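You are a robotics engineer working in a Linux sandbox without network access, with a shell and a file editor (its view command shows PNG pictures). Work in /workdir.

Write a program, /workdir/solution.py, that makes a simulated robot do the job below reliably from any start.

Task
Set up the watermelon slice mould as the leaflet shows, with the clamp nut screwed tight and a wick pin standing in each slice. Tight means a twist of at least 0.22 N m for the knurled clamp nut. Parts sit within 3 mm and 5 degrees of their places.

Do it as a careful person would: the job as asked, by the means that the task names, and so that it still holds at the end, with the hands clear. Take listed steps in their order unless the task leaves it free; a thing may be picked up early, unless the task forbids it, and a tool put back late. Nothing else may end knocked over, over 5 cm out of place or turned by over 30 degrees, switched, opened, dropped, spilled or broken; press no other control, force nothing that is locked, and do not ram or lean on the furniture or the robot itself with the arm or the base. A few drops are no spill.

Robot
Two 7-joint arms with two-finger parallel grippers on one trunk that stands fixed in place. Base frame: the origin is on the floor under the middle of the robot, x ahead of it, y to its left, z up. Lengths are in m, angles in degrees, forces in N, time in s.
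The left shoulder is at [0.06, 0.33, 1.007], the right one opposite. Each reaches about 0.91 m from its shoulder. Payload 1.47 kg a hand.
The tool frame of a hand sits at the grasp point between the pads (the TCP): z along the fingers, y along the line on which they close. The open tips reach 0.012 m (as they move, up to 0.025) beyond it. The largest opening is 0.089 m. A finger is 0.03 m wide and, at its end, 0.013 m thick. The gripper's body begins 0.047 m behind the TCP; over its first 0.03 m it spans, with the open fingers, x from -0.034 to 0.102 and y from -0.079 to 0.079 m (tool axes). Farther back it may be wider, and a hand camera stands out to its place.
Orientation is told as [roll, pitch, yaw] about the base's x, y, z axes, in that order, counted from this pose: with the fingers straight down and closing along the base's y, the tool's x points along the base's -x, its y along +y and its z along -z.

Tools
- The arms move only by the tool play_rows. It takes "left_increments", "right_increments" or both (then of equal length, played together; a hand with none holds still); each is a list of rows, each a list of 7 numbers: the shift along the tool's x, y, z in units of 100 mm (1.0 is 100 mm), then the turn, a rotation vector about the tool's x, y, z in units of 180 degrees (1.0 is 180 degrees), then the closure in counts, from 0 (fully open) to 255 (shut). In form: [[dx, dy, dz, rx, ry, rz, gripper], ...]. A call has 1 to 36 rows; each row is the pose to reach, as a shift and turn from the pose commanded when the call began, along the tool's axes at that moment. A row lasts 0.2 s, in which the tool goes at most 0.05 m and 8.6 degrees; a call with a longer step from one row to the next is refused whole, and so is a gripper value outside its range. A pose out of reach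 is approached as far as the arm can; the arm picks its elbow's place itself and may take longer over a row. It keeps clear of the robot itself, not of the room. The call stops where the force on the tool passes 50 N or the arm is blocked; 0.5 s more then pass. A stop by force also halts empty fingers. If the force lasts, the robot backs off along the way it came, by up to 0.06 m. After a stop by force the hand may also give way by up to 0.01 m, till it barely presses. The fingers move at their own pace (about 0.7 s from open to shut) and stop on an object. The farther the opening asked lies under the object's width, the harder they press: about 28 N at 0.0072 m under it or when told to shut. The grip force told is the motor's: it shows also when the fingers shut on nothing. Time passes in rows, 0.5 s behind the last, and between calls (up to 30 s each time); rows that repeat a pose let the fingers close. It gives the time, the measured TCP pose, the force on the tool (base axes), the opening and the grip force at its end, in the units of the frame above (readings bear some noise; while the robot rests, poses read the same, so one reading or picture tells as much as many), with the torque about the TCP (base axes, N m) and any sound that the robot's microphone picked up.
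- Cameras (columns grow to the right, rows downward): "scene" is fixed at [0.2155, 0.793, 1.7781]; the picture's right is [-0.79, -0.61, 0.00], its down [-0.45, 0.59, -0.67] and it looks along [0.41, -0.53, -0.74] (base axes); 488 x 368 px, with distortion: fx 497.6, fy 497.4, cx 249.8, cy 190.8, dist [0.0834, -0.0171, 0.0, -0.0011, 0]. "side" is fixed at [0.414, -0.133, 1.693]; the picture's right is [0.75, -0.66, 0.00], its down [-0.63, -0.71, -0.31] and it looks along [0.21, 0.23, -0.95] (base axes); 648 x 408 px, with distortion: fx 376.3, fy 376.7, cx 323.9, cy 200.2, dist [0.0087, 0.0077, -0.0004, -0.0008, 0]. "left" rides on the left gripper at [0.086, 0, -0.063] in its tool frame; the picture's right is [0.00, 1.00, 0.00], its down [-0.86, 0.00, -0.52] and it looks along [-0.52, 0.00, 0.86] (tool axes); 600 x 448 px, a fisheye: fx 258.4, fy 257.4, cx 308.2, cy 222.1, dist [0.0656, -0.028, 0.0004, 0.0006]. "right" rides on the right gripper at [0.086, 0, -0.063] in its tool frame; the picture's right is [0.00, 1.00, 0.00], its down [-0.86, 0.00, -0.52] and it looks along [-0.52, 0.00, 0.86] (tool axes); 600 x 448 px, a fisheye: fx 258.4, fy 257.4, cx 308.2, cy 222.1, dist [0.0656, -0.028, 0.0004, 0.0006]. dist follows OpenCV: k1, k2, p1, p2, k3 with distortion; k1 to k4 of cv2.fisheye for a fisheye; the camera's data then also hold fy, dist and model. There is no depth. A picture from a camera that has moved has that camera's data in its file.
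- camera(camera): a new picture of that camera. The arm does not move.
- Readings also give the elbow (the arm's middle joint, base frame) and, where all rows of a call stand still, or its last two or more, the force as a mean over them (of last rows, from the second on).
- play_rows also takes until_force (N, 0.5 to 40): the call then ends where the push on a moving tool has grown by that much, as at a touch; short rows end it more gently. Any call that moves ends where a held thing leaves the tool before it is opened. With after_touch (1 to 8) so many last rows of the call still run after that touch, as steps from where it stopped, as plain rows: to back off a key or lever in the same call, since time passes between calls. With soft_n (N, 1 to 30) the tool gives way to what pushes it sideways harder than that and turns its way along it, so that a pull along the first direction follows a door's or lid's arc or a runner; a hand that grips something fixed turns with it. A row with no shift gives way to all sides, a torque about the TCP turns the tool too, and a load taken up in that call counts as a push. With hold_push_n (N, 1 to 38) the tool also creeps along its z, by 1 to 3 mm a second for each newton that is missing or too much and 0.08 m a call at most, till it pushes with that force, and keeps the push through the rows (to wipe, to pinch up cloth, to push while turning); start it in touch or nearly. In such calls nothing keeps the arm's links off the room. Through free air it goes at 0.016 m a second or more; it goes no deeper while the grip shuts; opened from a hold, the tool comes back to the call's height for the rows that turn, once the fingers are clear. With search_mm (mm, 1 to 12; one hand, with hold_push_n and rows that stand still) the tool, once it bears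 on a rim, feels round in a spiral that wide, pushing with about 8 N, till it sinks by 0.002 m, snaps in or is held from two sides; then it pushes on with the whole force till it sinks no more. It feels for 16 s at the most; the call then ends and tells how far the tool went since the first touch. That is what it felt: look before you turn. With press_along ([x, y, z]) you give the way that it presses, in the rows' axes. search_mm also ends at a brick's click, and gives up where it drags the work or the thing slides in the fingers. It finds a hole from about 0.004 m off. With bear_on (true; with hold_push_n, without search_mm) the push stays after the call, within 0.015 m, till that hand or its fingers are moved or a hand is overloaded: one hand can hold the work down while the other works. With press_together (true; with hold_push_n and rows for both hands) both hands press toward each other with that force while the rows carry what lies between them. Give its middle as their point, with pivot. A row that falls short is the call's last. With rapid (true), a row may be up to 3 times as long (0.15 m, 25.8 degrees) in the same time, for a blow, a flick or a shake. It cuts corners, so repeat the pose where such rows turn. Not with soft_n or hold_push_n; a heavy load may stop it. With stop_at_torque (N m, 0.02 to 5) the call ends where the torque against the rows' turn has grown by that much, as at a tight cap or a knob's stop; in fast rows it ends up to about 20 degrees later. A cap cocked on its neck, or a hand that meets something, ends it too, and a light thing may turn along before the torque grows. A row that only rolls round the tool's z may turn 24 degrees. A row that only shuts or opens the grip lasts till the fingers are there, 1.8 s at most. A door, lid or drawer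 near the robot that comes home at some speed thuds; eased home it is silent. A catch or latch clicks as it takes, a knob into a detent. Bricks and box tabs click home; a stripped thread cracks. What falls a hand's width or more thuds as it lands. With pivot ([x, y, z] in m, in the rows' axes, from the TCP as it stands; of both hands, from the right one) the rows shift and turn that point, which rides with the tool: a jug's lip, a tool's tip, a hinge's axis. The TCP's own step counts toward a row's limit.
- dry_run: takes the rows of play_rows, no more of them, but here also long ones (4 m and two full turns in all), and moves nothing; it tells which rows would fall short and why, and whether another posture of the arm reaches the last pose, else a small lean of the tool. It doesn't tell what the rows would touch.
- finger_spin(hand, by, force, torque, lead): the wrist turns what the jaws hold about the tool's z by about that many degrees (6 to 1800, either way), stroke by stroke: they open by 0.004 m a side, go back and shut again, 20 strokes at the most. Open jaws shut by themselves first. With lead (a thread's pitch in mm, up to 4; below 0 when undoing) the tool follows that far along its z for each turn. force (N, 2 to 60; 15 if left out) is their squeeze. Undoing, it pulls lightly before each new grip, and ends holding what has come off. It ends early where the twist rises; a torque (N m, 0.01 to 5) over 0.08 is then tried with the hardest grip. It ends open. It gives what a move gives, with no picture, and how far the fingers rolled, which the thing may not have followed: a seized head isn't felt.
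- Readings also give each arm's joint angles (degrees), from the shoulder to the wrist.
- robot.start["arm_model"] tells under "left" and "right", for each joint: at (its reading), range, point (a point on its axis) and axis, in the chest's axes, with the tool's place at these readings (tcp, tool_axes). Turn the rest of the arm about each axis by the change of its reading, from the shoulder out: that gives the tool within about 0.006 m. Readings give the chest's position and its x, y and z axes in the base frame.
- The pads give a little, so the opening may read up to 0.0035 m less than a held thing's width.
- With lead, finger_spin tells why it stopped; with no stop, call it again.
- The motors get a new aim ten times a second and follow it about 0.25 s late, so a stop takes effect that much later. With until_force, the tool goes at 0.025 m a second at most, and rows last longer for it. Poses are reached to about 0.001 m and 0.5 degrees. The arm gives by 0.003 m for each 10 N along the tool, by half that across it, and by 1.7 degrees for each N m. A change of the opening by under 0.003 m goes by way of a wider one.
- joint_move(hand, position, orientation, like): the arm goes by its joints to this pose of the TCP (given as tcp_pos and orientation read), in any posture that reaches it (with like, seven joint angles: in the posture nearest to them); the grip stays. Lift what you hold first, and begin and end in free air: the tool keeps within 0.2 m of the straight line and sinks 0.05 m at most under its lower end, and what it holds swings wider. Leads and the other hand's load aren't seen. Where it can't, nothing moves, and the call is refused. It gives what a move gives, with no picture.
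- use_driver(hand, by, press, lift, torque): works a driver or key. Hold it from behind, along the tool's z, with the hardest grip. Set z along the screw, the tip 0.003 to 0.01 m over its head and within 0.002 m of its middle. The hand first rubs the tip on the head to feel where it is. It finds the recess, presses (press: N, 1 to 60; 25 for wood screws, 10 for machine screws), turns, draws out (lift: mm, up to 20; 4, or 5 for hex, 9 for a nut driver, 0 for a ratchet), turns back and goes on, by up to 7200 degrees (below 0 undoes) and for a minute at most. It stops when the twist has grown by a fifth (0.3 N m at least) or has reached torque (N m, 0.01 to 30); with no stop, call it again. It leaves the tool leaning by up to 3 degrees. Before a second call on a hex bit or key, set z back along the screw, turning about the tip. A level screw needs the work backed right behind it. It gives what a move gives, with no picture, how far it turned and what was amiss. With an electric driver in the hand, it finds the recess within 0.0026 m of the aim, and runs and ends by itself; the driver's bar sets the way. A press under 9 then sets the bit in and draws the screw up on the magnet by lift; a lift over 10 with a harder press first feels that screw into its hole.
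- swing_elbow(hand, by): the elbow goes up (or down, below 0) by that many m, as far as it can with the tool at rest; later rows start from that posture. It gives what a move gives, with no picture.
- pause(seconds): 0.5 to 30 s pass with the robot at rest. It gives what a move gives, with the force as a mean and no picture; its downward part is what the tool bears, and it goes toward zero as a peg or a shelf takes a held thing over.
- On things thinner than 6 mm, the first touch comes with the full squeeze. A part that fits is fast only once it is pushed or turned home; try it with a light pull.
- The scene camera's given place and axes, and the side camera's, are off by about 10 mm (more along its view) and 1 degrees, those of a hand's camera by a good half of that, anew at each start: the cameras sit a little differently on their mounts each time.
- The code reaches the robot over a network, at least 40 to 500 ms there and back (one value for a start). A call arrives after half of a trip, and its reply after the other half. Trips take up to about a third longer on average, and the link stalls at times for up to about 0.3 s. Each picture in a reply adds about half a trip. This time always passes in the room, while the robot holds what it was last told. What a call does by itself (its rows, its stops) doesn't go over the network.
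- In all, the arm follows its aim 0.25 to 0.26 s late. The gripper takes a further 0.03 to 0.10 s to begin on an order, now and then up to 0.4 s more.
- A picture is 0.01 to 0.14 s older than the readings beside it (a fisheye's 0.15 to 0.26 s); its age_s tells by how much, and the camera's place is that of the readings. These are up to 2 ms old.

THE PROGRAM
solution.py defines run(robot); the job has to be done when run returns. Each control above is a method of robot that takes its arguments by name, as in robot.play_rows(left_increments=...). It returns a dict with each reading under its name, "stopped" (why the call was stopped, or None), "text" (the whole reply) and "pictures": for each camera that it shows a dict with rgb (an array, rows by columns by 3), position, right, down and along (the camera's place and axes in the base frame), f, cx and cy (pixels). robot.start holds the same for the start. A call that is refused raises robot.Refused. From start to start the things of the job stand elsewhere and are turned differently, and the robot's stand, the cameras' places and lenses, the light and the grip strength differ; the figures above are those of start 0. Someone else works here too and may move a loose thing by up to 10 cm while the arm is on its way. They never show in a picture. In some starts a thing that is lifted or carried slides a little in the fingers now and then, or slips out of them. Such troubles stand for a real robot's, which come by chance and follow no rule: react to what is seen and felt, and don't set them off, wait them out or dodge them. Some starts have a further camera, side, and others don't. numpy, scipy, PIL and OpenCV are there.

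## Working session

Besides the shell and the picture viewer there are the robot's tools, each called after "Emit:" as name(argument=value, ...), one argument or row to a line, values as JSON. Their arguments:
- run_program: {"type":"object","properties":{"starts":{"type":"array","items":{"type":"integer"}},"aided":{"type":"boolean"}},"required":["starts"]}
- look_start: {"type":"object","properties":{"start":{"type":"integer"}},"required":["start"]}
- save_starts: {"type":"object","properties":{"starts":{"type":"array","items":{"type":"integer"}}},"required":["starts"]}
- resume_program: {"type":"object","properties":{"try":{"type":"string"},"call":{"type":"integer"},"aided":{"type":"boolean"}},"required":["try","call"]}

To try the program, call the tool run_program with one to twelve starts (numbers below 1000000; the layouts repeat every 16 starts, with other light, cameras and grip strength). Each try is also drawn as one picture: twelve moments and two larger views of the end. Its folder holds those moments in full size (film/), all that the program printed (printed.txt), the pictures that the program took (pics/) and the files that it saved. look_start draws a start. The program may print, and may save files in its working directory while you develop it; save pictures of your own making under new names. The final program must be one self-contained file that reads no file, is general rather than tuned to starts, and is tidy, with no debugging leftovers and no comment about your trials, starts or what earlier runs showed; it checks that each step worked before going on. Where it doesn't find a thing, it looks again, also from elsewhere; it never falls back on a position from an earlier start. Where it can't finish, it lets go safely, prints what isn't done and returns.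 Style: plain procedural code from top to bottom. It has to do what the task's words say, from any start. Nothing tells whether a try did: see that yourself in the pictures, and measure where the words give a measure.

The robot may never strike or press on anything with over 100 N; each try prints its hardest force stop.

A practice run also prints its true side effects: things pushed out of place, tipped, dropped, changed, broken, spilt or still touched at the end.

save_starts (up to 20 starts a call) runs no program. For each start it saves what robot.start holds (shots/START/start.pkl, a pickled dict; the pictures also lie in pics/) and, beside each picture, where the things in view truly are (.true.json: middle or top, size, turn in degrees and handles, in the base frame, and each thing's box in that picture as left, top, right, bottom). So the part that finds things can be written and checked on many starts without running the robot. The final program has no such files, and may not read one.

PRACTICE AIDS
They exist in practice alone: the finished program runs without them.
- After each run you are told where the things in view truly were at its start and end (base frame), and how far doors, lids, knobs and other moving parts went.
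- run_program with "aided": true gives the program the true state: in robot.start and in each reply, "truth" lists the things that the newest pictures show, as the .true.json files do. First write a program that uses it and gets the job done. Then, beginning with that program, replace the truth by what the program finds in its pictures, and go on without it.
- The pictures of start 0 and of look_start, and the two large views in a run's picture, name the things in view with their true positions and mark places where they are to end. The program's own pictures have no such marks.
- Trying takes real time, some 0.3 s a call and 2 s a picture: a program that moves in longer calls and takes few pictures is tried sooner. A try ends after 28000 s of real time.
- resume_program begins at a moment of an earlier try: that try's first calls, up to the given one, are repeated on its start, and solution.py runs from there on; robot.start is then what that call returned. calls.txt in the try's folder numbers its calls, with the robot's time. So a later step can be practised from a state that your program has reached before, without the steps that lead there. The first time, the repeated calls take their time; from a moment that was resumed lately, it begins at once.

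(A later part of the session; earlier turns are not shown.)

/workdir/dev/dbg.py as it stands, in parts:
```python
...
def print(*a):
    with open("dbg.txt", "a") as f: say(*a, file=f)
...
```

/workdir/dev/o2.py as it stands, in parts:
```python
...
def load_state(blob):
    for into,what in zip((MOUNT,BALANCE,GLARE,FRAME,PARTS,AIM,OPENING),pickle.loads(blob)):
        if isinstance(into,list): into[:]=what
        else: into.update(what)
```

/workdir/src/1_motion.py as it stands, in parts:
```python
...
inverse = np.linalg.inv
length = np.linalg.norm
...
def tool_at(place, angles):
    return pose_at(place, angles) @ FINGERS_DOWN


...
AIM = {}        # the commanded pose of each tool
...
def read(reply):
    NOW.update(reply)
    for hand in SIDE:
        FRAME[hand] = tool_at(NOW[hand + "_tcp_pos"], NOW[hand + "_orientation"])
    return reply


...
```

```bash
cd /workdir; grep -E "core|shine" runs/027_start450/dbg.txt | cut -c1-200 | head -40; cat > dev/err.py <<'EOF'
exec(open('dev/o2.py').read())
L=pickle.load(open('runs/%s/log.pkl'%sys.argv[1],'rb')); a,b=map(int,sys.argv[2].split('-'))
for i in range(a,b+1):
    n,d=L[i]
    if n.startswith('snap'): continue
    A=d['args']; h=A.get('hand') or ('left' if 'left_increments' in A else 'right'); load_state(L[i+1][1]['state']); T=tool_at(d[h+'_tcp_pos'],d[h+'_orientation'])
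    e=inverse(AIM[h])@T
    print(i,n,h,len(A.get(h+'_increments',[])),(1000*(T-AIM[h])[:3,3]).round(1),'rot %.1f'%np.degrees(length(Rotation.from_matrix(e[:3,:3]).as_rotvec())),d[h+'_orientation'],np.round(d[h+'_joint angles']).astype(int),'S' if d['stopped'] else '')
EOF
python3 dev/err.py 027_start427 8-30;  python3 dev/err.py 027_start427 46-56
```

```text
search core [0.6757 0.3645 0.752 ] 0.913978494623656
   found core true-est [-0.1 -0.2  0.1] dyaw -5.8 tilt 90 est 88.4
PLAN core 0 c30 t73 left mat hold [ 0.  0. 16.] [ -2.  -0. 180.] [  -0.   15. -135.] [ 0. 21.] [0.673 0.348 0.746] lean 88 (array([0.632, 0.189, 0.756]), 90)
   update core true-est [-0.6 -0.5  0.1] dyaw 0.2 tilt 90 est 88.4
   update core true-est [-0.9 -0.3  0.1] dyaw 0.5 tilt 90 est 88.4
   lifted core true-est [-0.3  0.4 -0.4] dyaw -0.5 tilt 90 est 88.4
search core [0.6148 0.1953 0.7591] 0.7857142857142857
   found core true-est [ 0.   0.3 -0.5] dyaw -8.8 tilt 90 est 90.5
PLAN core 0 c58 t172 left mat hold [ 0.  0. 23.] [ -4. -35. -43.] [   0.   55. -150.] [ 6. 19.] [0.626 0.183 0.757] lean 90 (array([0.62 , 0.1  , 0.739]), 0)
   update core true-est [-0.8  0.5 -0.5] dyaw -9.4 tilt 90 est 90.5
   update core true-est [-0.8  0.4 -0.5] dyaw -8.6 tilt 90 est 90.5
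   lifted core true-est [-0.4  0.7 -0.3] dyaw -10.5 tilt 90 est 90.5
search core [0.6208 0.101  0.7603] 0.6864608076009501
   found core true-est [-0.1  0.1  0.2] dyaw -27.1 tilt 0 est 0.0
PLAN core 0 c87 t245 left seat hold [ 0.  0. 23.] [  0.  10. 175.] [  0.  10. 150.] [ 0. 15.] [0.621 0.101 0.739] lean 0 
   update core true-est [-0.5  0.4  0.2] dyaw 0.4 tilt 0 est 0.0
PLAN core 0 c90 t254 left seat hold [ 0.  0. 23.] [  0.  10. 148.] [  0.  10. 150.] [ 0. 15.] [0.622 0.101 0.739] lean 0 
   update core true-est [-0.2  0.6  0.2] dyaw 0.5 tilt 0 est 0.0
   update core true-est [-0.2  0.7  0.2] dyaw 0.2 tilt 0 est 0.0
  shine 0.059748348
PLAN core 0 c95 t262 right mat hold [0. 0. 9.] [  -0.   10. -152.] - [ 0. 17.] [0.621 0.1   0.771] lean 180 
   update core true-est [0.1 0.1 0.2] dyaw 8.1 tilt 0 est 180.0
   update core true-est [-0.   0.1  0.2] dyaw 4.8 tilt 0 est 180.0
   lifted core true-est [ 0.3 -0.4  0.2] dyaw 4.8 tilt 0 est 179.9
search core [ 0.7854 -0.2196  0.7604] 0.6820512820512821
   found core true-est [0.2 0.3 0.2] dyaw -6.7 tilt 0 est 0.0
PLAN core 0 c122 t333 right seat hold [ 0.  0. 23.] [   0.   15. -171.] [   0.   15. -150.] [ 0. 15.] [ 0.786 -0.219  0.739] lean 0 
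   update core true-est [-0.3  0.1  0.2] dyaw -0.3 tilt 0 est 0.0
   update core true-est [-0.3  0.4  0.2] dyaw -0.2 tilt 0 est 0.0
  shine 0.078924164
   lifted core true-est [-0.6 -0.4  0.8] dyaw 0.9 tilt 0 est 0.0
   hover core true-est [-0.1 -0.6  0.6] dyaw -0.1 tilt 0 est 0.3
   in core true-est [-0.4 -0.1 -0.2] dyaw 6.0 tilt 0 est 0.3
   seated core true-est [ 0.  -0.1 -0.2] dyaw 6.1 tilt 0 est 1.5
RESULT ok core 0.05377351
8 play_rows right 21 [-0.3 -0.  -0.5] rot 0.2 [-34.6, 27.3, 97.7] [ 54  59 -14  56 -35  58 139] 
10 play_rows right 16 [-0.6  0.  -0.2] rot 0.3 [-10.2, 10.8, 149.2] [ 28  54  12  56 -18  58  72] 
12 play_rows right 14 [ 0.7 -0.3  0.6] rot 0.1 [0.0, 15.4, -149.2] [ 28  51  24  54 -23  64  18] 
14 play_rows right 9 [2.3 2.3 2. ] rot 0.3 [-0.1, 12.2, -149.0] [ 12  56  25  53 -22  63   2] 
15 joint_move right 0 [ 0.   0.5 -0.3] rot 0.4 [-0.1, 12.3, -149.0] [ 12  55  26  55 -22  61   2] 
17 play_rows right 24 [ 0.   0.2 -0.1] rot 0.1 [34.7, 27.3, -35.7] [ -14   75   64   57  -23   55 -116] 
19 swing_elbow right 0 [ 0.5 -0.1 -0.1] rot 0.1 [34.8, 27.3, -35.7] [  -1   62   30   57   18   55 -133] 
20 play_rows right 27 [ 0.2 -0.4 -0.2] rot 0.2 [-0.1, 0.2, -180.0] [ 12 -12  -6 127  -1  65   7] 
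21 play_rows left 26 [ 0.1  0.  -1.1] rot 0.1 [-20.0, 31.8, 53.0] [  -3   56   12   56   29   70 -128] 
23 play_rows left 15 [-0.5  0.4 -1.1] rot 0.1 [-1.0, 5.5, 98.9] [ 21  51  -8  56  12  70 -68] 
25 play_rows left 12 [-0.   0.3  1.7] rot 0.1 [-0.1, 10.0, 159.0] [ 25  42 -22  66  18  66 -18] 
27 play_rows left 9 [-2.2  4.5  1.5] rot 0.3 [0.0, 7.7, 158.9] [ 42  42 -22  74  16  59  -2] 
28 joint_move left 0 [ 0.2 -0.1 -0.5] rot 0.3 [0.0, 7.7, 158.9] [ 42  43 -22  73  16  59  -2] 
30 play_rows left 22 [-0.6 -0.7 -0.5] rot 0.4 [20.4, 31.8, -94.9] [ 64  67 -56  58  14  66 110] 
46 play_rows left 1 [ 1.6  0.2 -0.6] rot 0.2 [0.2, 10.0, 160.8] [  5  35  -3 102   9  34 -24] 
47 play_rows left 4 [ 1.2  1.  -0.2] rot 0.2 [0.2, 10.0, 160.9] [  4  36  -3 102   9  33 -25] 
48 play_rows left 1 [1.3 0.9 0. ] rot 0.2 [0.2, 10.0, 160.9] [  4  36  -3 102   9  33 -25] 
49 play_rows left 3 [ 0.9  0.5 -0.5] rot 0.2 [0.2, 10.0, 160.9] [  5  34  -4 102   9  35 -24] 
50 play_rows left 9 [-1.6  1.1 -3. ] rot 0.3 [0.2, 10.1, 162.3] [ 14  34  -3 102   5  34  -9] 
51 joint_move left 0 [-0.6  0.2 -0.1] rot 0.3 [0.2, 10.1, 162.3] [ 14  34  -3 101   5  35  -9] 
52 play_rows left 12 [0.8 0.3 0. ] rot 0.3 [0.2, 10.1, 162.3] [ 14  37  -2 101   5  32 -10] S
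53 play_rows left 1 [0.8 0.3 0. ] rot 0.3 [0.2, 10.1, 162.3] [ 14  37  -2 101   5  32 -10] 
54 play_rows left 5 [ 3.3  1.1 -1.1] rot 0.3 [0.2, 10.1, 162.3] [ 14  32  -3 100   4  39  -9] 
55 play_rows left 20 [0.1 0.1 0.1] rot 0.4 [-0.1, -8.2, 52.7] [   6   27   15   88  -16   64 -102] 
```

```bash
cd /workdir; for d in runs/02[457]*; do echo -n "${d:5}: "; grep -E "^   (hover|in|seated) core" $d/dbg.txt | sed -E 's/ +([a-z]+) core true-est (\[.*\]) dyaw ([-0-9.]+).*/\1 \3/' | tr '\n' ' '; python3 - $d <<'EOF'
import pickle,sys
L=pickle.load(open(sys.argv[1]+'/log.pkl','rb')); ys=[]
for n,d in L:
    for t in d.get('truth') or []:
        if 'core' in t['name'] and abs(t['centre'][2]-0.77)<0.0015:
            y=int((t['yaw'])%60-30)
            if not ys or abs(ys[-1]-y)>1: ys.append(y)
print('|',ys[:14])
EOF
done; grep -A8 "hover core" runs/027_start450/dbg.txt | cut -c1-150
```

```text
024_start400: hover -0.1 in -0.1 seated 0.1 | [0]
024_start401: hover 0.3 | [0]
024_start402: hover -19.6 in -19.6 hover -20.8 | []
024_start403: hover -1.0 in -1.1 seated -0.9 | [-1, 1]
024_start404: hover 0.1 in 0.1 seated 0.2 | [0]
024_start405: hover 0.1 in 0.1 seated 0.1 | [0, -2]
024_start406: hover 0.2 in 0.2 seated 0.3 | [0]
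024_start407: hover 0.3 in 0.3 seated 0.1 | [0]
024_start408: hover 0.1 in 0.2 seated 0.2 | [0, 2]
024_start409: hover 0.1 in 0.1 seated 0.1 | [0]
024_start410: hover 0.0 in 0.0 seated 0.1 | [0]
024_start411: hover 0.2 in 0.1 seated -0.0 | [0]
025_start400: hover -1.0 in -1.0 seated -1.0 | [-1, 1]
025_start404: | []
025_start405: hover -0.3 in -0.3 seated 0.1 | [-2, 0, -2, 4, 10]
025_start407: hover 0.1 in 0.1 seated 0.1 | [0, -3, 3, -6, -2, 2, -9, -6, -8, -10, -7, -2, 0]
025_start410: hover -0.0 in -0.0 seated 0.1 | [0]
025_start412: hover 0.2 in 0.2 seated 0.0 | [-5, 0, -4, 0, 3, 5]
027_start418: hover 0.1 in 0.1 seated 0.2 | [0]
027_start420: hover 0.3 in 0.3 seated 0.1 | [0]
027_start423: hover 0.3 in 0.3 seated 0.2 | [0]
027_start426: hover 0.2 in 0.2 seated 0.2 | [0]
027_start427: hover 0.1 in 0.1 seated -0.0 | [0]
027_start431: hover 0.2 in 0.2 seated 0.3 | [0]
027_start434: hover 0.2 in 0.3 seated 0.1 | [0]
027_start450: hover -0.1 in 6.0 seated 6.1 | [6]
   hover core true-est [-0.1 -0.6  0.6] dyaw -0.1 tilt 0 est 0.3
   down 0.4 c135 t363 err [0.4 0.2 0. ] F [0.6, 0.4, 0.6] Mz 0.03 w 0.0339
   in core true-est [-0.4 -0.1 -0.2] dyaw 6.0 tilt 0 est 0.3
  [pic 42 right]
   seated core true-est [ 0.  -0.1 -0.2] dyaw 6.1 tilt 0 est 1.5
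  off [-0.2376 -0.1291  0.4409] 1.4635805801871489
  match [121.] [0.9256]
RESULT ok core 0.05377351
  ## call 139 right hand out of reach, approached as far as the arm can: row 1
```

```bash
cd /workdir; wc -l src/*.py; cat src/1_motion.py
```

```text
  278 src/1_motion.py
  238 src/2_camera.py
  324 src/3_things.py
  225 src/4_planner.py
  498 src/5_job.py
 1563 total
"""Set up the watermelon slice mould: core, six dividers, clamp nut, six wick pins.

The hand cameras are calibrated on the rim of the pan. Each part is found by fitting
its outline, taken with a grasp that keeps the hand clear of everything else, and
felt into its place. A part that is moved, slides or falls is found and taken again.

Lengths are in m, angles in degrees. A pose is a 4 x 4 matrix; that of a part has its
origin in the middle of the part's foot, with z pointing to its top.
"""
import functools
import itertools
import math

import cv2
import numpy as np
from scipy import ndimage
from scipy.optimize import least_squares, minimize
from scipy.spatial.transform import Rotation


class Setback(Exception):
    """A step has not worked."""


# ---------------------------------------------------------------- poses

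UP = np.array([0.0, 0.0, 1.0])
FINGERS_DOWN = np.diag([-1.0, 1.0, -1.0, 1.0])
inverse = np.linalg.inv
length = np.linalg.norm


def pose_at(place=(0, 0, 0), angles=(0, 0, 0)):
    pose = np.eye(4)
    pose[:3, :3] = Rotation.from_euler("xyz", angles, degrees=True).as_matrix()
    pose[:3, 3] = place
    return pose


def tool_at(place, angles):
    return pose_at(place, angles) @ FINGERS_DOWN


def level(angle):
    """The level unit vector with this heading."""
    return np.array([math.cos(math.radians(angle)), math.sin(math.radians(angle)), 0.0])


def heading(vector):
    return math.degrees(math.atan2(vector[1], vector[0]))


def lean(pose):
    return math.degrees(math.acos(np.clip(pose[2, 2], -1, 1)))


def apply(pose, points):
    return np.asarray(points) @ pose[:3, :3].T + pose[:3, 3]


def shifted(pose, by):
    pose = pose.copy()
    pose[:3, 3] += by
    return pose


def turned(pose, vector, about):
    """The pose turned by a rotation vector (degrees) about a point."""
    turn = np.eye(4)
    turn[:3, :3] = Rotation.from_rotvec(np.radians(vector)).as_matrix()
    turn[:3, 3] = about - turn[:3, :3] @ about
    return turn @ pose


def grid(*axes):
    return np.stack(np.meshgrid(*axes, indexing="ij"), -1)


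def box(x, y, z, step=1.0):
    """Points on the faces of a box; its corners alone if no step is given."""
    points = grid(*[np.linspace(a, b, max(2, round((b - a) / step) + 1)) for a, b in (x, y, z)])
    on_face = np.ones(points.shape[:3], bool)
    on_face[1:-1, 1:-1, 1:-1] = False
    return points[on_face]


def cylinder(radius, low, high):
    return np.array([radius * level(a) + z * UP for z in (low, high) for a in range(0, 360, 15)])


# ---------------------------------------------------------------- the arms

SIDE = {"left": 1, "right": -1}
OTHER = {"left": "right", "right": "left"}
WIDEST = 0.0887
ROBOT = {}      # the link to the robot
NOW = {}        # the newest readings
FRAME = {}      # poses of the pan, the board, the room and both tools
AIM = {}        # the commanded pose of each tool
OPENING = {}    # the commanded opening of each gripper
ADRIFT = set()  # hands whose commanded pose is known only roughly, after a stop


def read(reply):
    NOW.update(reply)
    for hand in SIDE:
        FRAME[hand] = tool_at(NOW[hand + "_tcp_pos"], NOW[hand + "_orientation"])
    return reply


def call(control, **arguments):
    robot = ROBOT["link"]
    try:
        return read(getattr(robot, control)(**arguments))
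    except robot.Refused as refusal:
        raise Setback(f"{control} was refused: {refusal}") from None


def shoulder(hand):
    return np.array([0.06, 0.33 * SIDE[hand], 1.007])


def bearing(hand, place):
    return heading(place - shoulder(hand))


def angles_of(pose):
    """Roll, pitch and yaw of a tool."""
    return np.array([heading([-pose[2, 2], pose[2, 1]]), heading([math.hypot(*pose[:2, 0]), pose[2, 0]]),
                     heading(-pose[:, 0])])


def arm_posture(hand, poses):
    """With the elbow up: the span from shoulder to wrist (straight at 0.649 m) and the three angles of the wrist."""
    def unit(vectors):
        return vectors / length(vectors, axis=-1, keepdims=True)

    def dot(a, b):
        return (a * b).sum(-1, keepdims=True)

    x, y, z, place = np.moveaxis(poses[..., :3, :], -1, 0)
    flange = place - 0.2468 * z - shoulder(hand)
    crank = -unit(flange * [1, 1, 0])
    for _ in range(3):
        wrist = flange + 0.076 * crank
        span, out = length(wrist, axis=-1, keepdims=True), unit(wrist * [1, 1, 0])
        slope = np.arcsin(wrist[..., 2:] / span) - np.arccos(np.minimum(1, (0.0347 + span ** 2) / (0.7024 * span)))
        forearm = np.cos(slope - 0.2225) * out + np.sin(slope - 0.2225) * UP
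        crank = unit(dot(forearm, z) * z - forearm)
    sideways = np.cross(UP, out)
    angles = (np.arctan2(dot(z, sideways), dot(z, np.cross(sideways, forearm))), np.arccos(dot(forearm, z)),
              np.arctan2(dot(crank, y), -dot(crank, x)))
    return span[..., 0], *(np.degrees(angle[..., 0]) for angle in angles)


def stretch(hand, pose):
    return arm_posture(hand, pose)[0]


def within_reach(hand, pose, about, limit):
    """The pose, leaning out about a point as far as the reach of the arm demands."""
    while stretch(hand, pose) > limit and pose[2, 2] < -0.5:
        pose = turned(pose, -0.5 * level(bearing(hand, about) + 90), about)
    return pose


def drawn_in(hand, pose):
    """The pose, shifted toward the shoulder as far as the reach of the arm demands."""
    return shifted(pose, -max(0, stretch(hand, pose) - 0.645) * level(bearing(hand, pose[:3, 3])))


def steps_between(hand, start, end, step):
    """Poses one row apart, turning the way round that keeps the wrist off its end stop."""
    first, way, options = angles_of(start), (end - start)[:3, 3], []
    for round_about in (-360, 0, 360):
        turn = angles_of(end) - first + [0, 0, round_about]
        count = max(1, math.ceil(max(length(way) / step, np.abs(turn).sum() / 8.4) - 1e-6))
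        options.append([tool_at(start[:3, 3] + k / count * way, first + k / count * turn) for k in range(1, count + 1)])
    poses = min(options, key=lambda poses: (np.abs(arm_posture(hand, np.array(poses))[3]).max() > 170, len(poses)))
    return [drawn_in(hand, pose) for pose in poses[:-1]] + [end]


def row_to(hand, pose):
    change = inverse(AIM[hand]) @ pose
    turn = Rotation.from_matrix(change[:3, :3]).as_rotvec() / math.pi
    return [float(v) for v in (*change[:3, 3] * 10, *turn, 255 * (1 - OPENING[hand] / WIDEST))]


def lose_aim():
    for hand in SIDE:
        AIM[hand] = FRAME[hand]
        ADRIFT.add(hand)


def move(hand, *way, opening=None, step=0.04, rest=0, **stops):
    """Go through these poses. Tells whether one of the stops asked for ended the move."""
    if opening is not None:
        OPENING[hand] = opening
    poses = [AIM[hand]]
    for pose in way:
        poses += steps_between(hand, poses[-1], pose, step)
    poses = poses[1 if way else 0:] + poses[-1:] * rest
    while poses:
        rows = [row_to(hand, pose) for pose in poses[:36]]
        rows = list(itertools.takewhile(lambda row: length(row[3:6]) < 0.94, rows))
        reply = call("play_rows", **{hand + "_increments": rows}, **stops)
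        end, poses = poses[len(rows) - 1], poses[len(rows):]
        if reply["stopped"] and "on the row" in reply["stopped"]:
            line = end[:3, 3] - AIM[hand][:3, 3]
            share = (FRAME[hand] - AIM[hand])[:3, 3] @ line / max(line @ line, 1e-12)
            AIM[hand] = shifted(AIM[hand], share * line)
            return True
        if reply["stopped"] or length((FRAME[hand] - end)[:3, 3]) > 0.02:
            lose_aim()
            if stops and "asked" in (reply["stopped"] or ""):
                return True
            raise Setback(reply["stopped"] or f"the {hand} hand fell short")
        AIM[hand] = end
    return False


def swing(hand, pose, like=None):
    """Go by the joints: into the posture with the elbow up, or one like these angles. This makes the aim exact."""
    _, twist, bend, spin = (float(value) for value in arm_posture(hand, pose))
    elbow_up = [-SIDE[hand] * bearing(hand, pose[:3, 3]), 35, 0, 85, -SIDE[hand] * twist, bend, -SIDE[hand] * spin]
    reply = call("joint_move", hand=hand, position=pose[:3, 3].tolist(), orientation=angles_of(pose).tolist(),
                 like=like or elbow_up)
    if reply["stopped"]:
        lose_aim()
        raise Setback(reply["stopped"])
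    AIM[hand] = pose
    ADRIFT.discard(hand)


def raised(pose, height):
    """The pose lifted, if need be, to this height over the board."""
    return shifted(pose, max(0, FRAME["pan"][2, 3] + height - pose[2, 3]) * UP)


def lift_elbow(hand):
    """Bring back an elbow that has drifted sideways, toward the wall or the other arm."""
    sideways = level(bearing(hand, apply(FRAME[hand], -0.2468 * UP)) + 90)
    if abs((NOW[hand + "_elbow"] - shoulder(hand)) @ sideways) > 0.05 or abs(NOW[hand + "_joint angles"][2]) > 35:
        call("swing_elbow", hand=hand, by=0.2)
        dbg("  elbow", NOW[hand + "_joint angles"], ((FRAME[hand] - AIM[hand])[:3, 3] * 1000).round(1))  #dev


def parking_pose(hand):
    return tool_at([0.47, FRAME["pan"][1, 3] + 0.36 * SIDE[hand], FRAME["pan"][2, 3] + 0.24], [0, 0, 180])


def go(hand, pose, opening=None, height=0.13, rest=2):
    """Up, across and down, clear of everything on the board."""
    way = [drawn_in(hand, raised(AIM[hand], height)), drawn_in(hand, raised(pose, height)), pose]
    if hand in ADRIFT or opening is not None and way[0][2, 3] > AIM[hand][2, 3]:
        move(hand, way.pop(0))
    lift_elbow(hand)
    if hand in ADRIFT:
        try:
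            swing(hand, AIM[hand])
        except Setback:
            swing(hand, parking_pose(hand))
    move(hand, *way, opening=opening, rest=rest)
    if rest and length((FRAME[hand] - pose)[:3, 3]) > 0.0035:
        dbghand("off aim", hand)  #dev
        swing(hand, pose, list(NOW[hand + "_joint angles"]))


def park(hand):
    if length((AIM[hand] - parking_pose(hand))[:3, 3]) > 0.02:
        go(hand, parking_pose(hand), rest=0)


def travel(hand, pose, opening=None):
    park(OTHER[hand])
    go(hand, pose, opening)
```

```bash
cd /workdir; cat src/4_planner.py
```

```text
# ---------------------------------------------------------------- choosing a grasp

def hold_at(point, axes, width, play, insets, shifts=(0,), tilts=range(-35, 36, 5), press=0, shut=0):
    """A way to hold a part, in mm.

    The point lies between the pads. They close along the first of the axes and come from the second, at one
    of the tilts. The play is how much wider than the part they open, when they come and when they go. The
    point may lie by one of the insets from the end of the fingers and by one of the shifts from their middle.
    On a thin part, the fingers press on by so much, to reach whatever it lies on. They shut to the width given.
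    """
    closing, side = (np.eye(3)["xyz".index(axis)] for axis in axes)
    frame = pose_at(np.array(point) / 1000)
    frame[:3, :3] = np.c_[np.cross(closing, side), closing, side]
    return dict(frame=frame, width=width / 1000, coming=(width + play[0]) / 1000, going=(width + play[1]) / 1000,
                insets=insets, shifts=shifts, tilts=tilts, press=press / 1000, shut=shut / 1000)


ALL_ROUND, FROM_BELOW, CORNERS = range(-180, 180, 10), range(120, 241, 10), (0, 15, -15)
# The first hold of each kind is the one that puts it in its seat.
HOLDS = {
    "core": [hold_at((0, 0, 23), "yz", 34, (20, 10), (10, 6), (0, 6, -6), range(-110, 111, 5)),
             hold_at((0, 0, 25), "yz", 34, (7, 7), (6,), (5, -5, 10, -10), ALL_ROUND),
             hold_at((0, 0, 9), "yz", 34, (16, 10), (8, 4), (0, 6, -6), FROM_BELOW),
             hold_at((0, 0, 16), "zy", 32, (14, 8), (4, -6))],
    "divider": [hold_at((0, 0, 36), "yz", 2, (16, 7), (10, 7), (0, 6, -6), range(-60, 61, 5)),
                hold_at((0, 0, 16), "xy", 60, (9, 8), (0,), CORNERS, press=4),
                hold_at((0, 0, 24), "zy", 48, (9, 8), (0,), CORNERS, press=4),
                hold_at((28, 0, 16), "zy", 32, (9, 8), (0,), tilts=(-10, 0, 10), press=3),
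                *[hold_at((0, 0, z), "xz", 60, (7, 7), (5,), (0, 10, -10), ALL_ROUND) for z in (27, 5)],
                *[hold_at((x, 0, z), "yz", 2, (9, 7), (4,), (0, 10, -10), ALL_ROUND)
                  for x, z in ((25, 27), (25, 5), (0, 5), (7, 43))]],
    "nut": [hold_at((0, 0, 30), "yz", 32, (18, 10), (8, 5), (0, 6, -6), range(-105, 106, 5)),
            hold_at((0, 0, 31), "yz", 32, (7, 7), (5,), (5, -5, 10, -10), ALL_ROUND),
            hold_at((0, 0, 2), "yz", 38, (14, 10), (8,), (0,), FROM_BELOW),
            hold_at((0, 0, 19), "zy", 38, (14, 8), (4, -6))],
    "pin": [hold_at((0, 0, 55), "yz", 12, (16, 3.5), (6, 3.6), (0, 4, -4, 8, -8, 11, -11), range(-60, 61, 5)),
            hold_at((0, 0, 24), "xy", 3, (9, 8), (1,), (0, 8, -8, 14, -14), range(-40, 41, 5), press=3),
            hold_at((0, 0, 55), "yz", 12, (7, 5), (4, 2), (0, 10, -10), ALL_ROUND),
            *[hold_at((0, 0, z), "xy", 3, (7, 5), (3, 1), (0, 10, -10), range(-60, 61, 15)) for z in (6, 18)]],
}
SYMMETRY = {"core": 60, "divider": 180, "nut": 15, "pin": 15}
FREE_SPOTS = [(-0.065, 0.12), (0.13, 0.08), (0.13, -0.08), (-0.06, -0.11), (0.12, 0.2), (0.1, -0.2), (-0.065, 0.22)]
UPWARD = np.array([math.cos(rise) * level(a) + math.sin(rise) * UP
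                   for a in np.arange(0, 360, 7.5) for rise in np.radians(np.arange(0, 91, 5))])


@functools.cache
def hand_pieces(width, opening):
    """Boxes round the hand and its wrist while the fingers travel between these openings."""
    inner, outer, tip = width / 2, opening / 2, tip_reach(width)
    finger = [box((-0.015, 0.015), (inner, outer + 0.013), (-0.013, tip)),
              box((-0.018, 0.018), (inner, outer + 0.02), (-0.025, -0.013)),
              box((-0.02, 0.02), (inner, outer + 0.038), (-0.047, -0.025))]
    return np.array(finger + [piece * [1, -1, 1] for piece in finger] + [
        box((-0.036, 0.06), (-0.079, 0.079), (-0.077, -0.047)),
        box((0.06, 0.115), (-0.03, 0.03), (-0.1, -0.047)),
        box((-0.07, 0.05), (-0.05, 0.05), (-0.25, -0.09))])


def obstacle(pieces, directions):
    """The directions, and how far each piece reaches along each of them."""
    return directions, np.array([(piece @ directions).max(0) for piece in pieces], np.float32)


def obstacles_of(part):
    return obstacle(surroundings(part), FRAME["pan"][:3, :3] @ UPWARD.T)


def clearance(obstacles, pieces):
    directions, extents = obstacles
    return min((np.float32(piece @ directions).min(0) - extents).max(1).min() for piece in pieces)


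def strain(hand, tools, height):
    """How awkward it is for the arm to take each of these poses, and to lift from it to that height."""
    lifted = tools.copy()
    lifted[:, 2, 3] = FRAME["pan"][2, 3] + height
    span, twist, bend, spin = np.abs(arm_posture(hand, np.stack([tools, lifted])))
    pitch = np.degrees(np.arcsin(np.clip(tools[:, 2, 0], -1, 1)))
    roll = np.degrees(np.arctan2(tools[:, 2, 1], -tools[:, 2, 2]))
    able = ((span > 0.28) & (span < [[0.642], [0.655]]) & (twist < 95) & (bend > 15) & (spin < 150)).all(0)
    able &= (np.abs(roll) < 50) & (pitch > -50) & (pitch < 70)
    cost = spin[0] / 30 + 200 * np.maximum(0, span.max(0) - 0.615) + (np.abs(pitch - 10) + np.abs(roll)) / 10
    return np.where(able, cost, np.inf)


def grasps_of(holds, flips=(0,)):
    """Each hold with each pose of the tool on the part, and its drawback."""
    grasps = []
    for rank, hold in enumerate(holds):
        for inset, shift, tilt, flip in itertools.product(hold["insets"], hold["shifts"], hold["tilts"], flips):
            tool = hold["frame"] @ tool_at((0, 0, 0), [0, tilt, 0]) @ pose_at(angles=[0, 0, flip])
            off_pad = pose_at([shift / 1000, 0, inset / 1000 - tip_reach(hold["width"])])
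            grasps.append((hold, tool @ off_pad, 3 * rank + 2 * (hold["insets"][0] - inset) + 0.04 * shift ** 2))
    return grasps


def carrying_height(kind):
    return HOLDS[kind][0]["frame"][2, 3] + 0.112


def alike(poses, step):
    """The poses, and those that differ from them by steps round the part's axis."""
    return [pose @ pose_at(angles=[0, 0, angle]) for pose in poses for angle in range(0, 360, step)]


def plan_move(part, grasps, starts, ends, hands=tuple(SIDE)):
    """The cheapest grasp that takes a part at one of the starts and leaves it at one of the ends, or None.

    If starts or ends is None, that half of the move is left open.
    """
    def best(poses, opening, limit):
        if poses is None:
            return 0, None
        costs = strain(hand, np.reshape(poses, (-1, 4, 4)) @ grasp, carrying_height(part["kind"]))
        found = np.inf, None
        for i in np.argsort(costs):
            if costs[i] >= min(limit, found[0]):
                break
            gap = clearance(obstacles, apply(poses[i] @ grasp, hand_pieces(hold["width"], opening)))
            if gap > 0.0002:
                found = min(found, (costs[i] + 2000 * max(0, 0.008 - gap), poses[i]), key=lambda option: option[0])
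        return found

    obstacles, plan, lowest = obstacles_of(part), None, 1000
    for (hold, grasp, cost), hand in itertools.product(grasps, hands):
        cost += 3 * sum(who == hand and length(grasp - how) < 0.4 for who, how in part["failed"])
        first, start = best(starts, hold["coming"], lowest - cost) if cost < lowest else (np.inf, None)
        second, end = best(ends, hold["going"], lowest - cost - first) if cost + first < lowest else (np.inf, None)
        if cost + first + second < lowest:
            lowest = cost + first + second
            plan = dict(hand=hand, hold=hold, grasp=grasp, start=start, end=end)
    return plan


def plan_touch(part, top):
    """A hand, and the pose in which its shut fingers rest on the top of a part, as upright as may be."""
    obstacles, options = obstacles_of(part), []
    for hand, spin, shift in itertools.product(SIDE, range(-90, 91, 15), (0, 0.005)):
        toward = bearing(hand, top)
        tool = tool_at(top + tip_reach(0) * UP - shift * level(toward), [0, 0, toward + 180 + spin])
        tool = within_reach(hand, tool, top, 0.635)
        tilt = 180 - lean(tool)
        tool = shifted(tool, 0.006 * math.tan(math.radians(tilt)) * UP)
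        gap = clearance(obstacles, apply(tool, hand_pieces(0, 0)))
        options.append((tilt + abs(spin) / 30 + 100 * shift + 3000 * max(0, 0.005 - gap), hand, tool))
    return min(options, key=lambda option: option[0])[1:]


def plan_drag(part):
    """A hand, the pose in which it rests on a part, and the stroke that brings the part out into the open."""
    pieces, obstacles = pieces_of(part["kind"], pose_of(part)), obstacles_of(part)
    corners = np.vstack(pieces)
    top = corners[corners[:, 2] > corners[:, 2].max() - 0.003].mean(0)
    hand, tool = plan_touch(part, top)
    moving = [piece + 0.008 * UP for piece in pieces] + list(apply(tool, hand_pieces(0, 0)))

    def merit(angle):
        gaps = [clearance(obstacles, [piece + far * level(angle) for piece in moving]) for far in (0.01, 0.02, 0.04)]
        return sum(gaps) - 0.005 * level(angle) @ level(bearing(hand, top))

    return hand, tool, 0.035 * level(max(range(0, 360, 15), key=merit))


def resting_places(part, poses):
    """The part, turned as in these poses, on each other spot of the mat that is free."""
    kind, obstacles, places = part["kind"], obstacles_of(part), []
    for (x, y), pose in itertools.product(FREE_SPOTS, poses):
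        spot = apply(FRAME["board"], (x, y, 0))
        corners = np.vstack([*pieces_of(kind, pose), pose[:3, 3]])
        pose = shifted(pose, spot - [*(corners.min(0) + corners.max(0))[:2] / 2, corners[:, 2].min()])
        free = clearance(obstacles, pieces_of(kind, shifted(pose, 0.012 * UP))) > 0.0115
        if free and length(spot - middle_of(kind, pose_of(part))) > 0.045:
            places.append(pose)
    return places


def meeting_place(tools):
    """A pose of a part in which both hands, with these poses on it, can hold it over the board; or None."""
    left, right = (-tools[hand][:3, 2] for hand in SIDE)
    between = np.eye(4)
    between[:3, :3] = [axis / (length(axis) + 1e-9) for axis in (np.cross(left, right), left - right, left + right)]
    between[:3, 3] = -between[:3, :3] @ (0.03 * UP)
    poses = np.array([pose_at(apply(FRAME["board"], (x, y, 0.17)), [0, -out, yaw]) @ between for x in (0, -0.04)
                      for y in (-0.2, -0.1, 0, 0.1) for out in (0, 15, 30) for yaw in (-25, 0, 25)])
    costs = sum(strain(hand, poses @ tools[hand] @ pose_at(-0.03 * UP), 0.22) for hand in SIDE)
    return poses[costs.argmin()] if costs.min() < 30 and abs(left @ right) < 0.7 else None


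def plan_hand_over(part, grasps, starts, seats):
    """One hand lifts a part and holds it out, so that the other can take it by its top."""
    for giver in sorted(SIDE, key=lambda hand: length(starts[0][:3, 3] - shoulder(hand))):
        taking = plan_move(part, grasps_of(HOLDS[part["kind"]][:1]), None, seats, [OTHER[giver]])
        if taking is None:
            continue
        tools = [turn @ taking["grasp"] for turn in alike([np.eye(4)], 180)]
        taker = obstacle([apply(tool, piece) for tool in tools
                          for piece in hand_pieces(taking["hold"]["width"], taking["hold"]["coming"])],
                         np.r_[UPWARD, -UPWARD][::3].T)
        options = [(hold, grasp, cost) for hold, grasp, cost in grasps
                   if clearance(taker, apply(grasp, hand_pieces(hold["width"], hold["going"]))) > 0.003]
        while giving := plan_move(part, options, starts, None, [giver]):
            for turn, tool in zip(alike([np.eye(4)], 180), tools):
                meeting = meeting_place({giver: giving["grasp"], OTHER[giver]: tool})
                if meeting is not None:
                    return dict(giving, then=dict(taking, grasp=tool, start=meeting, end=taking["end"] @ turn, seat=True))
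            options = [option for option in options if length(option[1] - giving["grasp"]) > 0.4]
    return None


def choose_plan(part):
    """Straight to its seat; else by way of the other hand or of the mat; else just out of where it lies."""
    kind, pose = part["kind"], pose_of(part)
    starts, seats = (alike([place], SYMMETRY[kind]) for place in (pose, FRAME["pan"] @ part["seat"]))
    usual, every = grasps_of(HOLDS[kind][:1]), grasps_of(HOLDS[kind], (0, 180))
    plan = plan_move(part, usual, starts, seats) if kind != "core" or lean(pose) < 1 else None
    if plan:
        return dict(plan, seat=True)
    if kind in STORES:
        plan = plan_hand_over(part, every, starts, seats)
    else:
        plan = plan_move(part, usual, starts, alike(resting_places(part, [np.eye(4)]), 30))
    lying = [pose_at(angles=[0, 90, yaw]) @ pose_at(angles=[0, 0, 90]) for yaw in (135, 180, 225)]
    return (plan or plan_move(part, every, starts, alike(resting_places(part, lying), max(30, SYMMETRY[kind])))
            or plan_move(part, every, starts, None))
```

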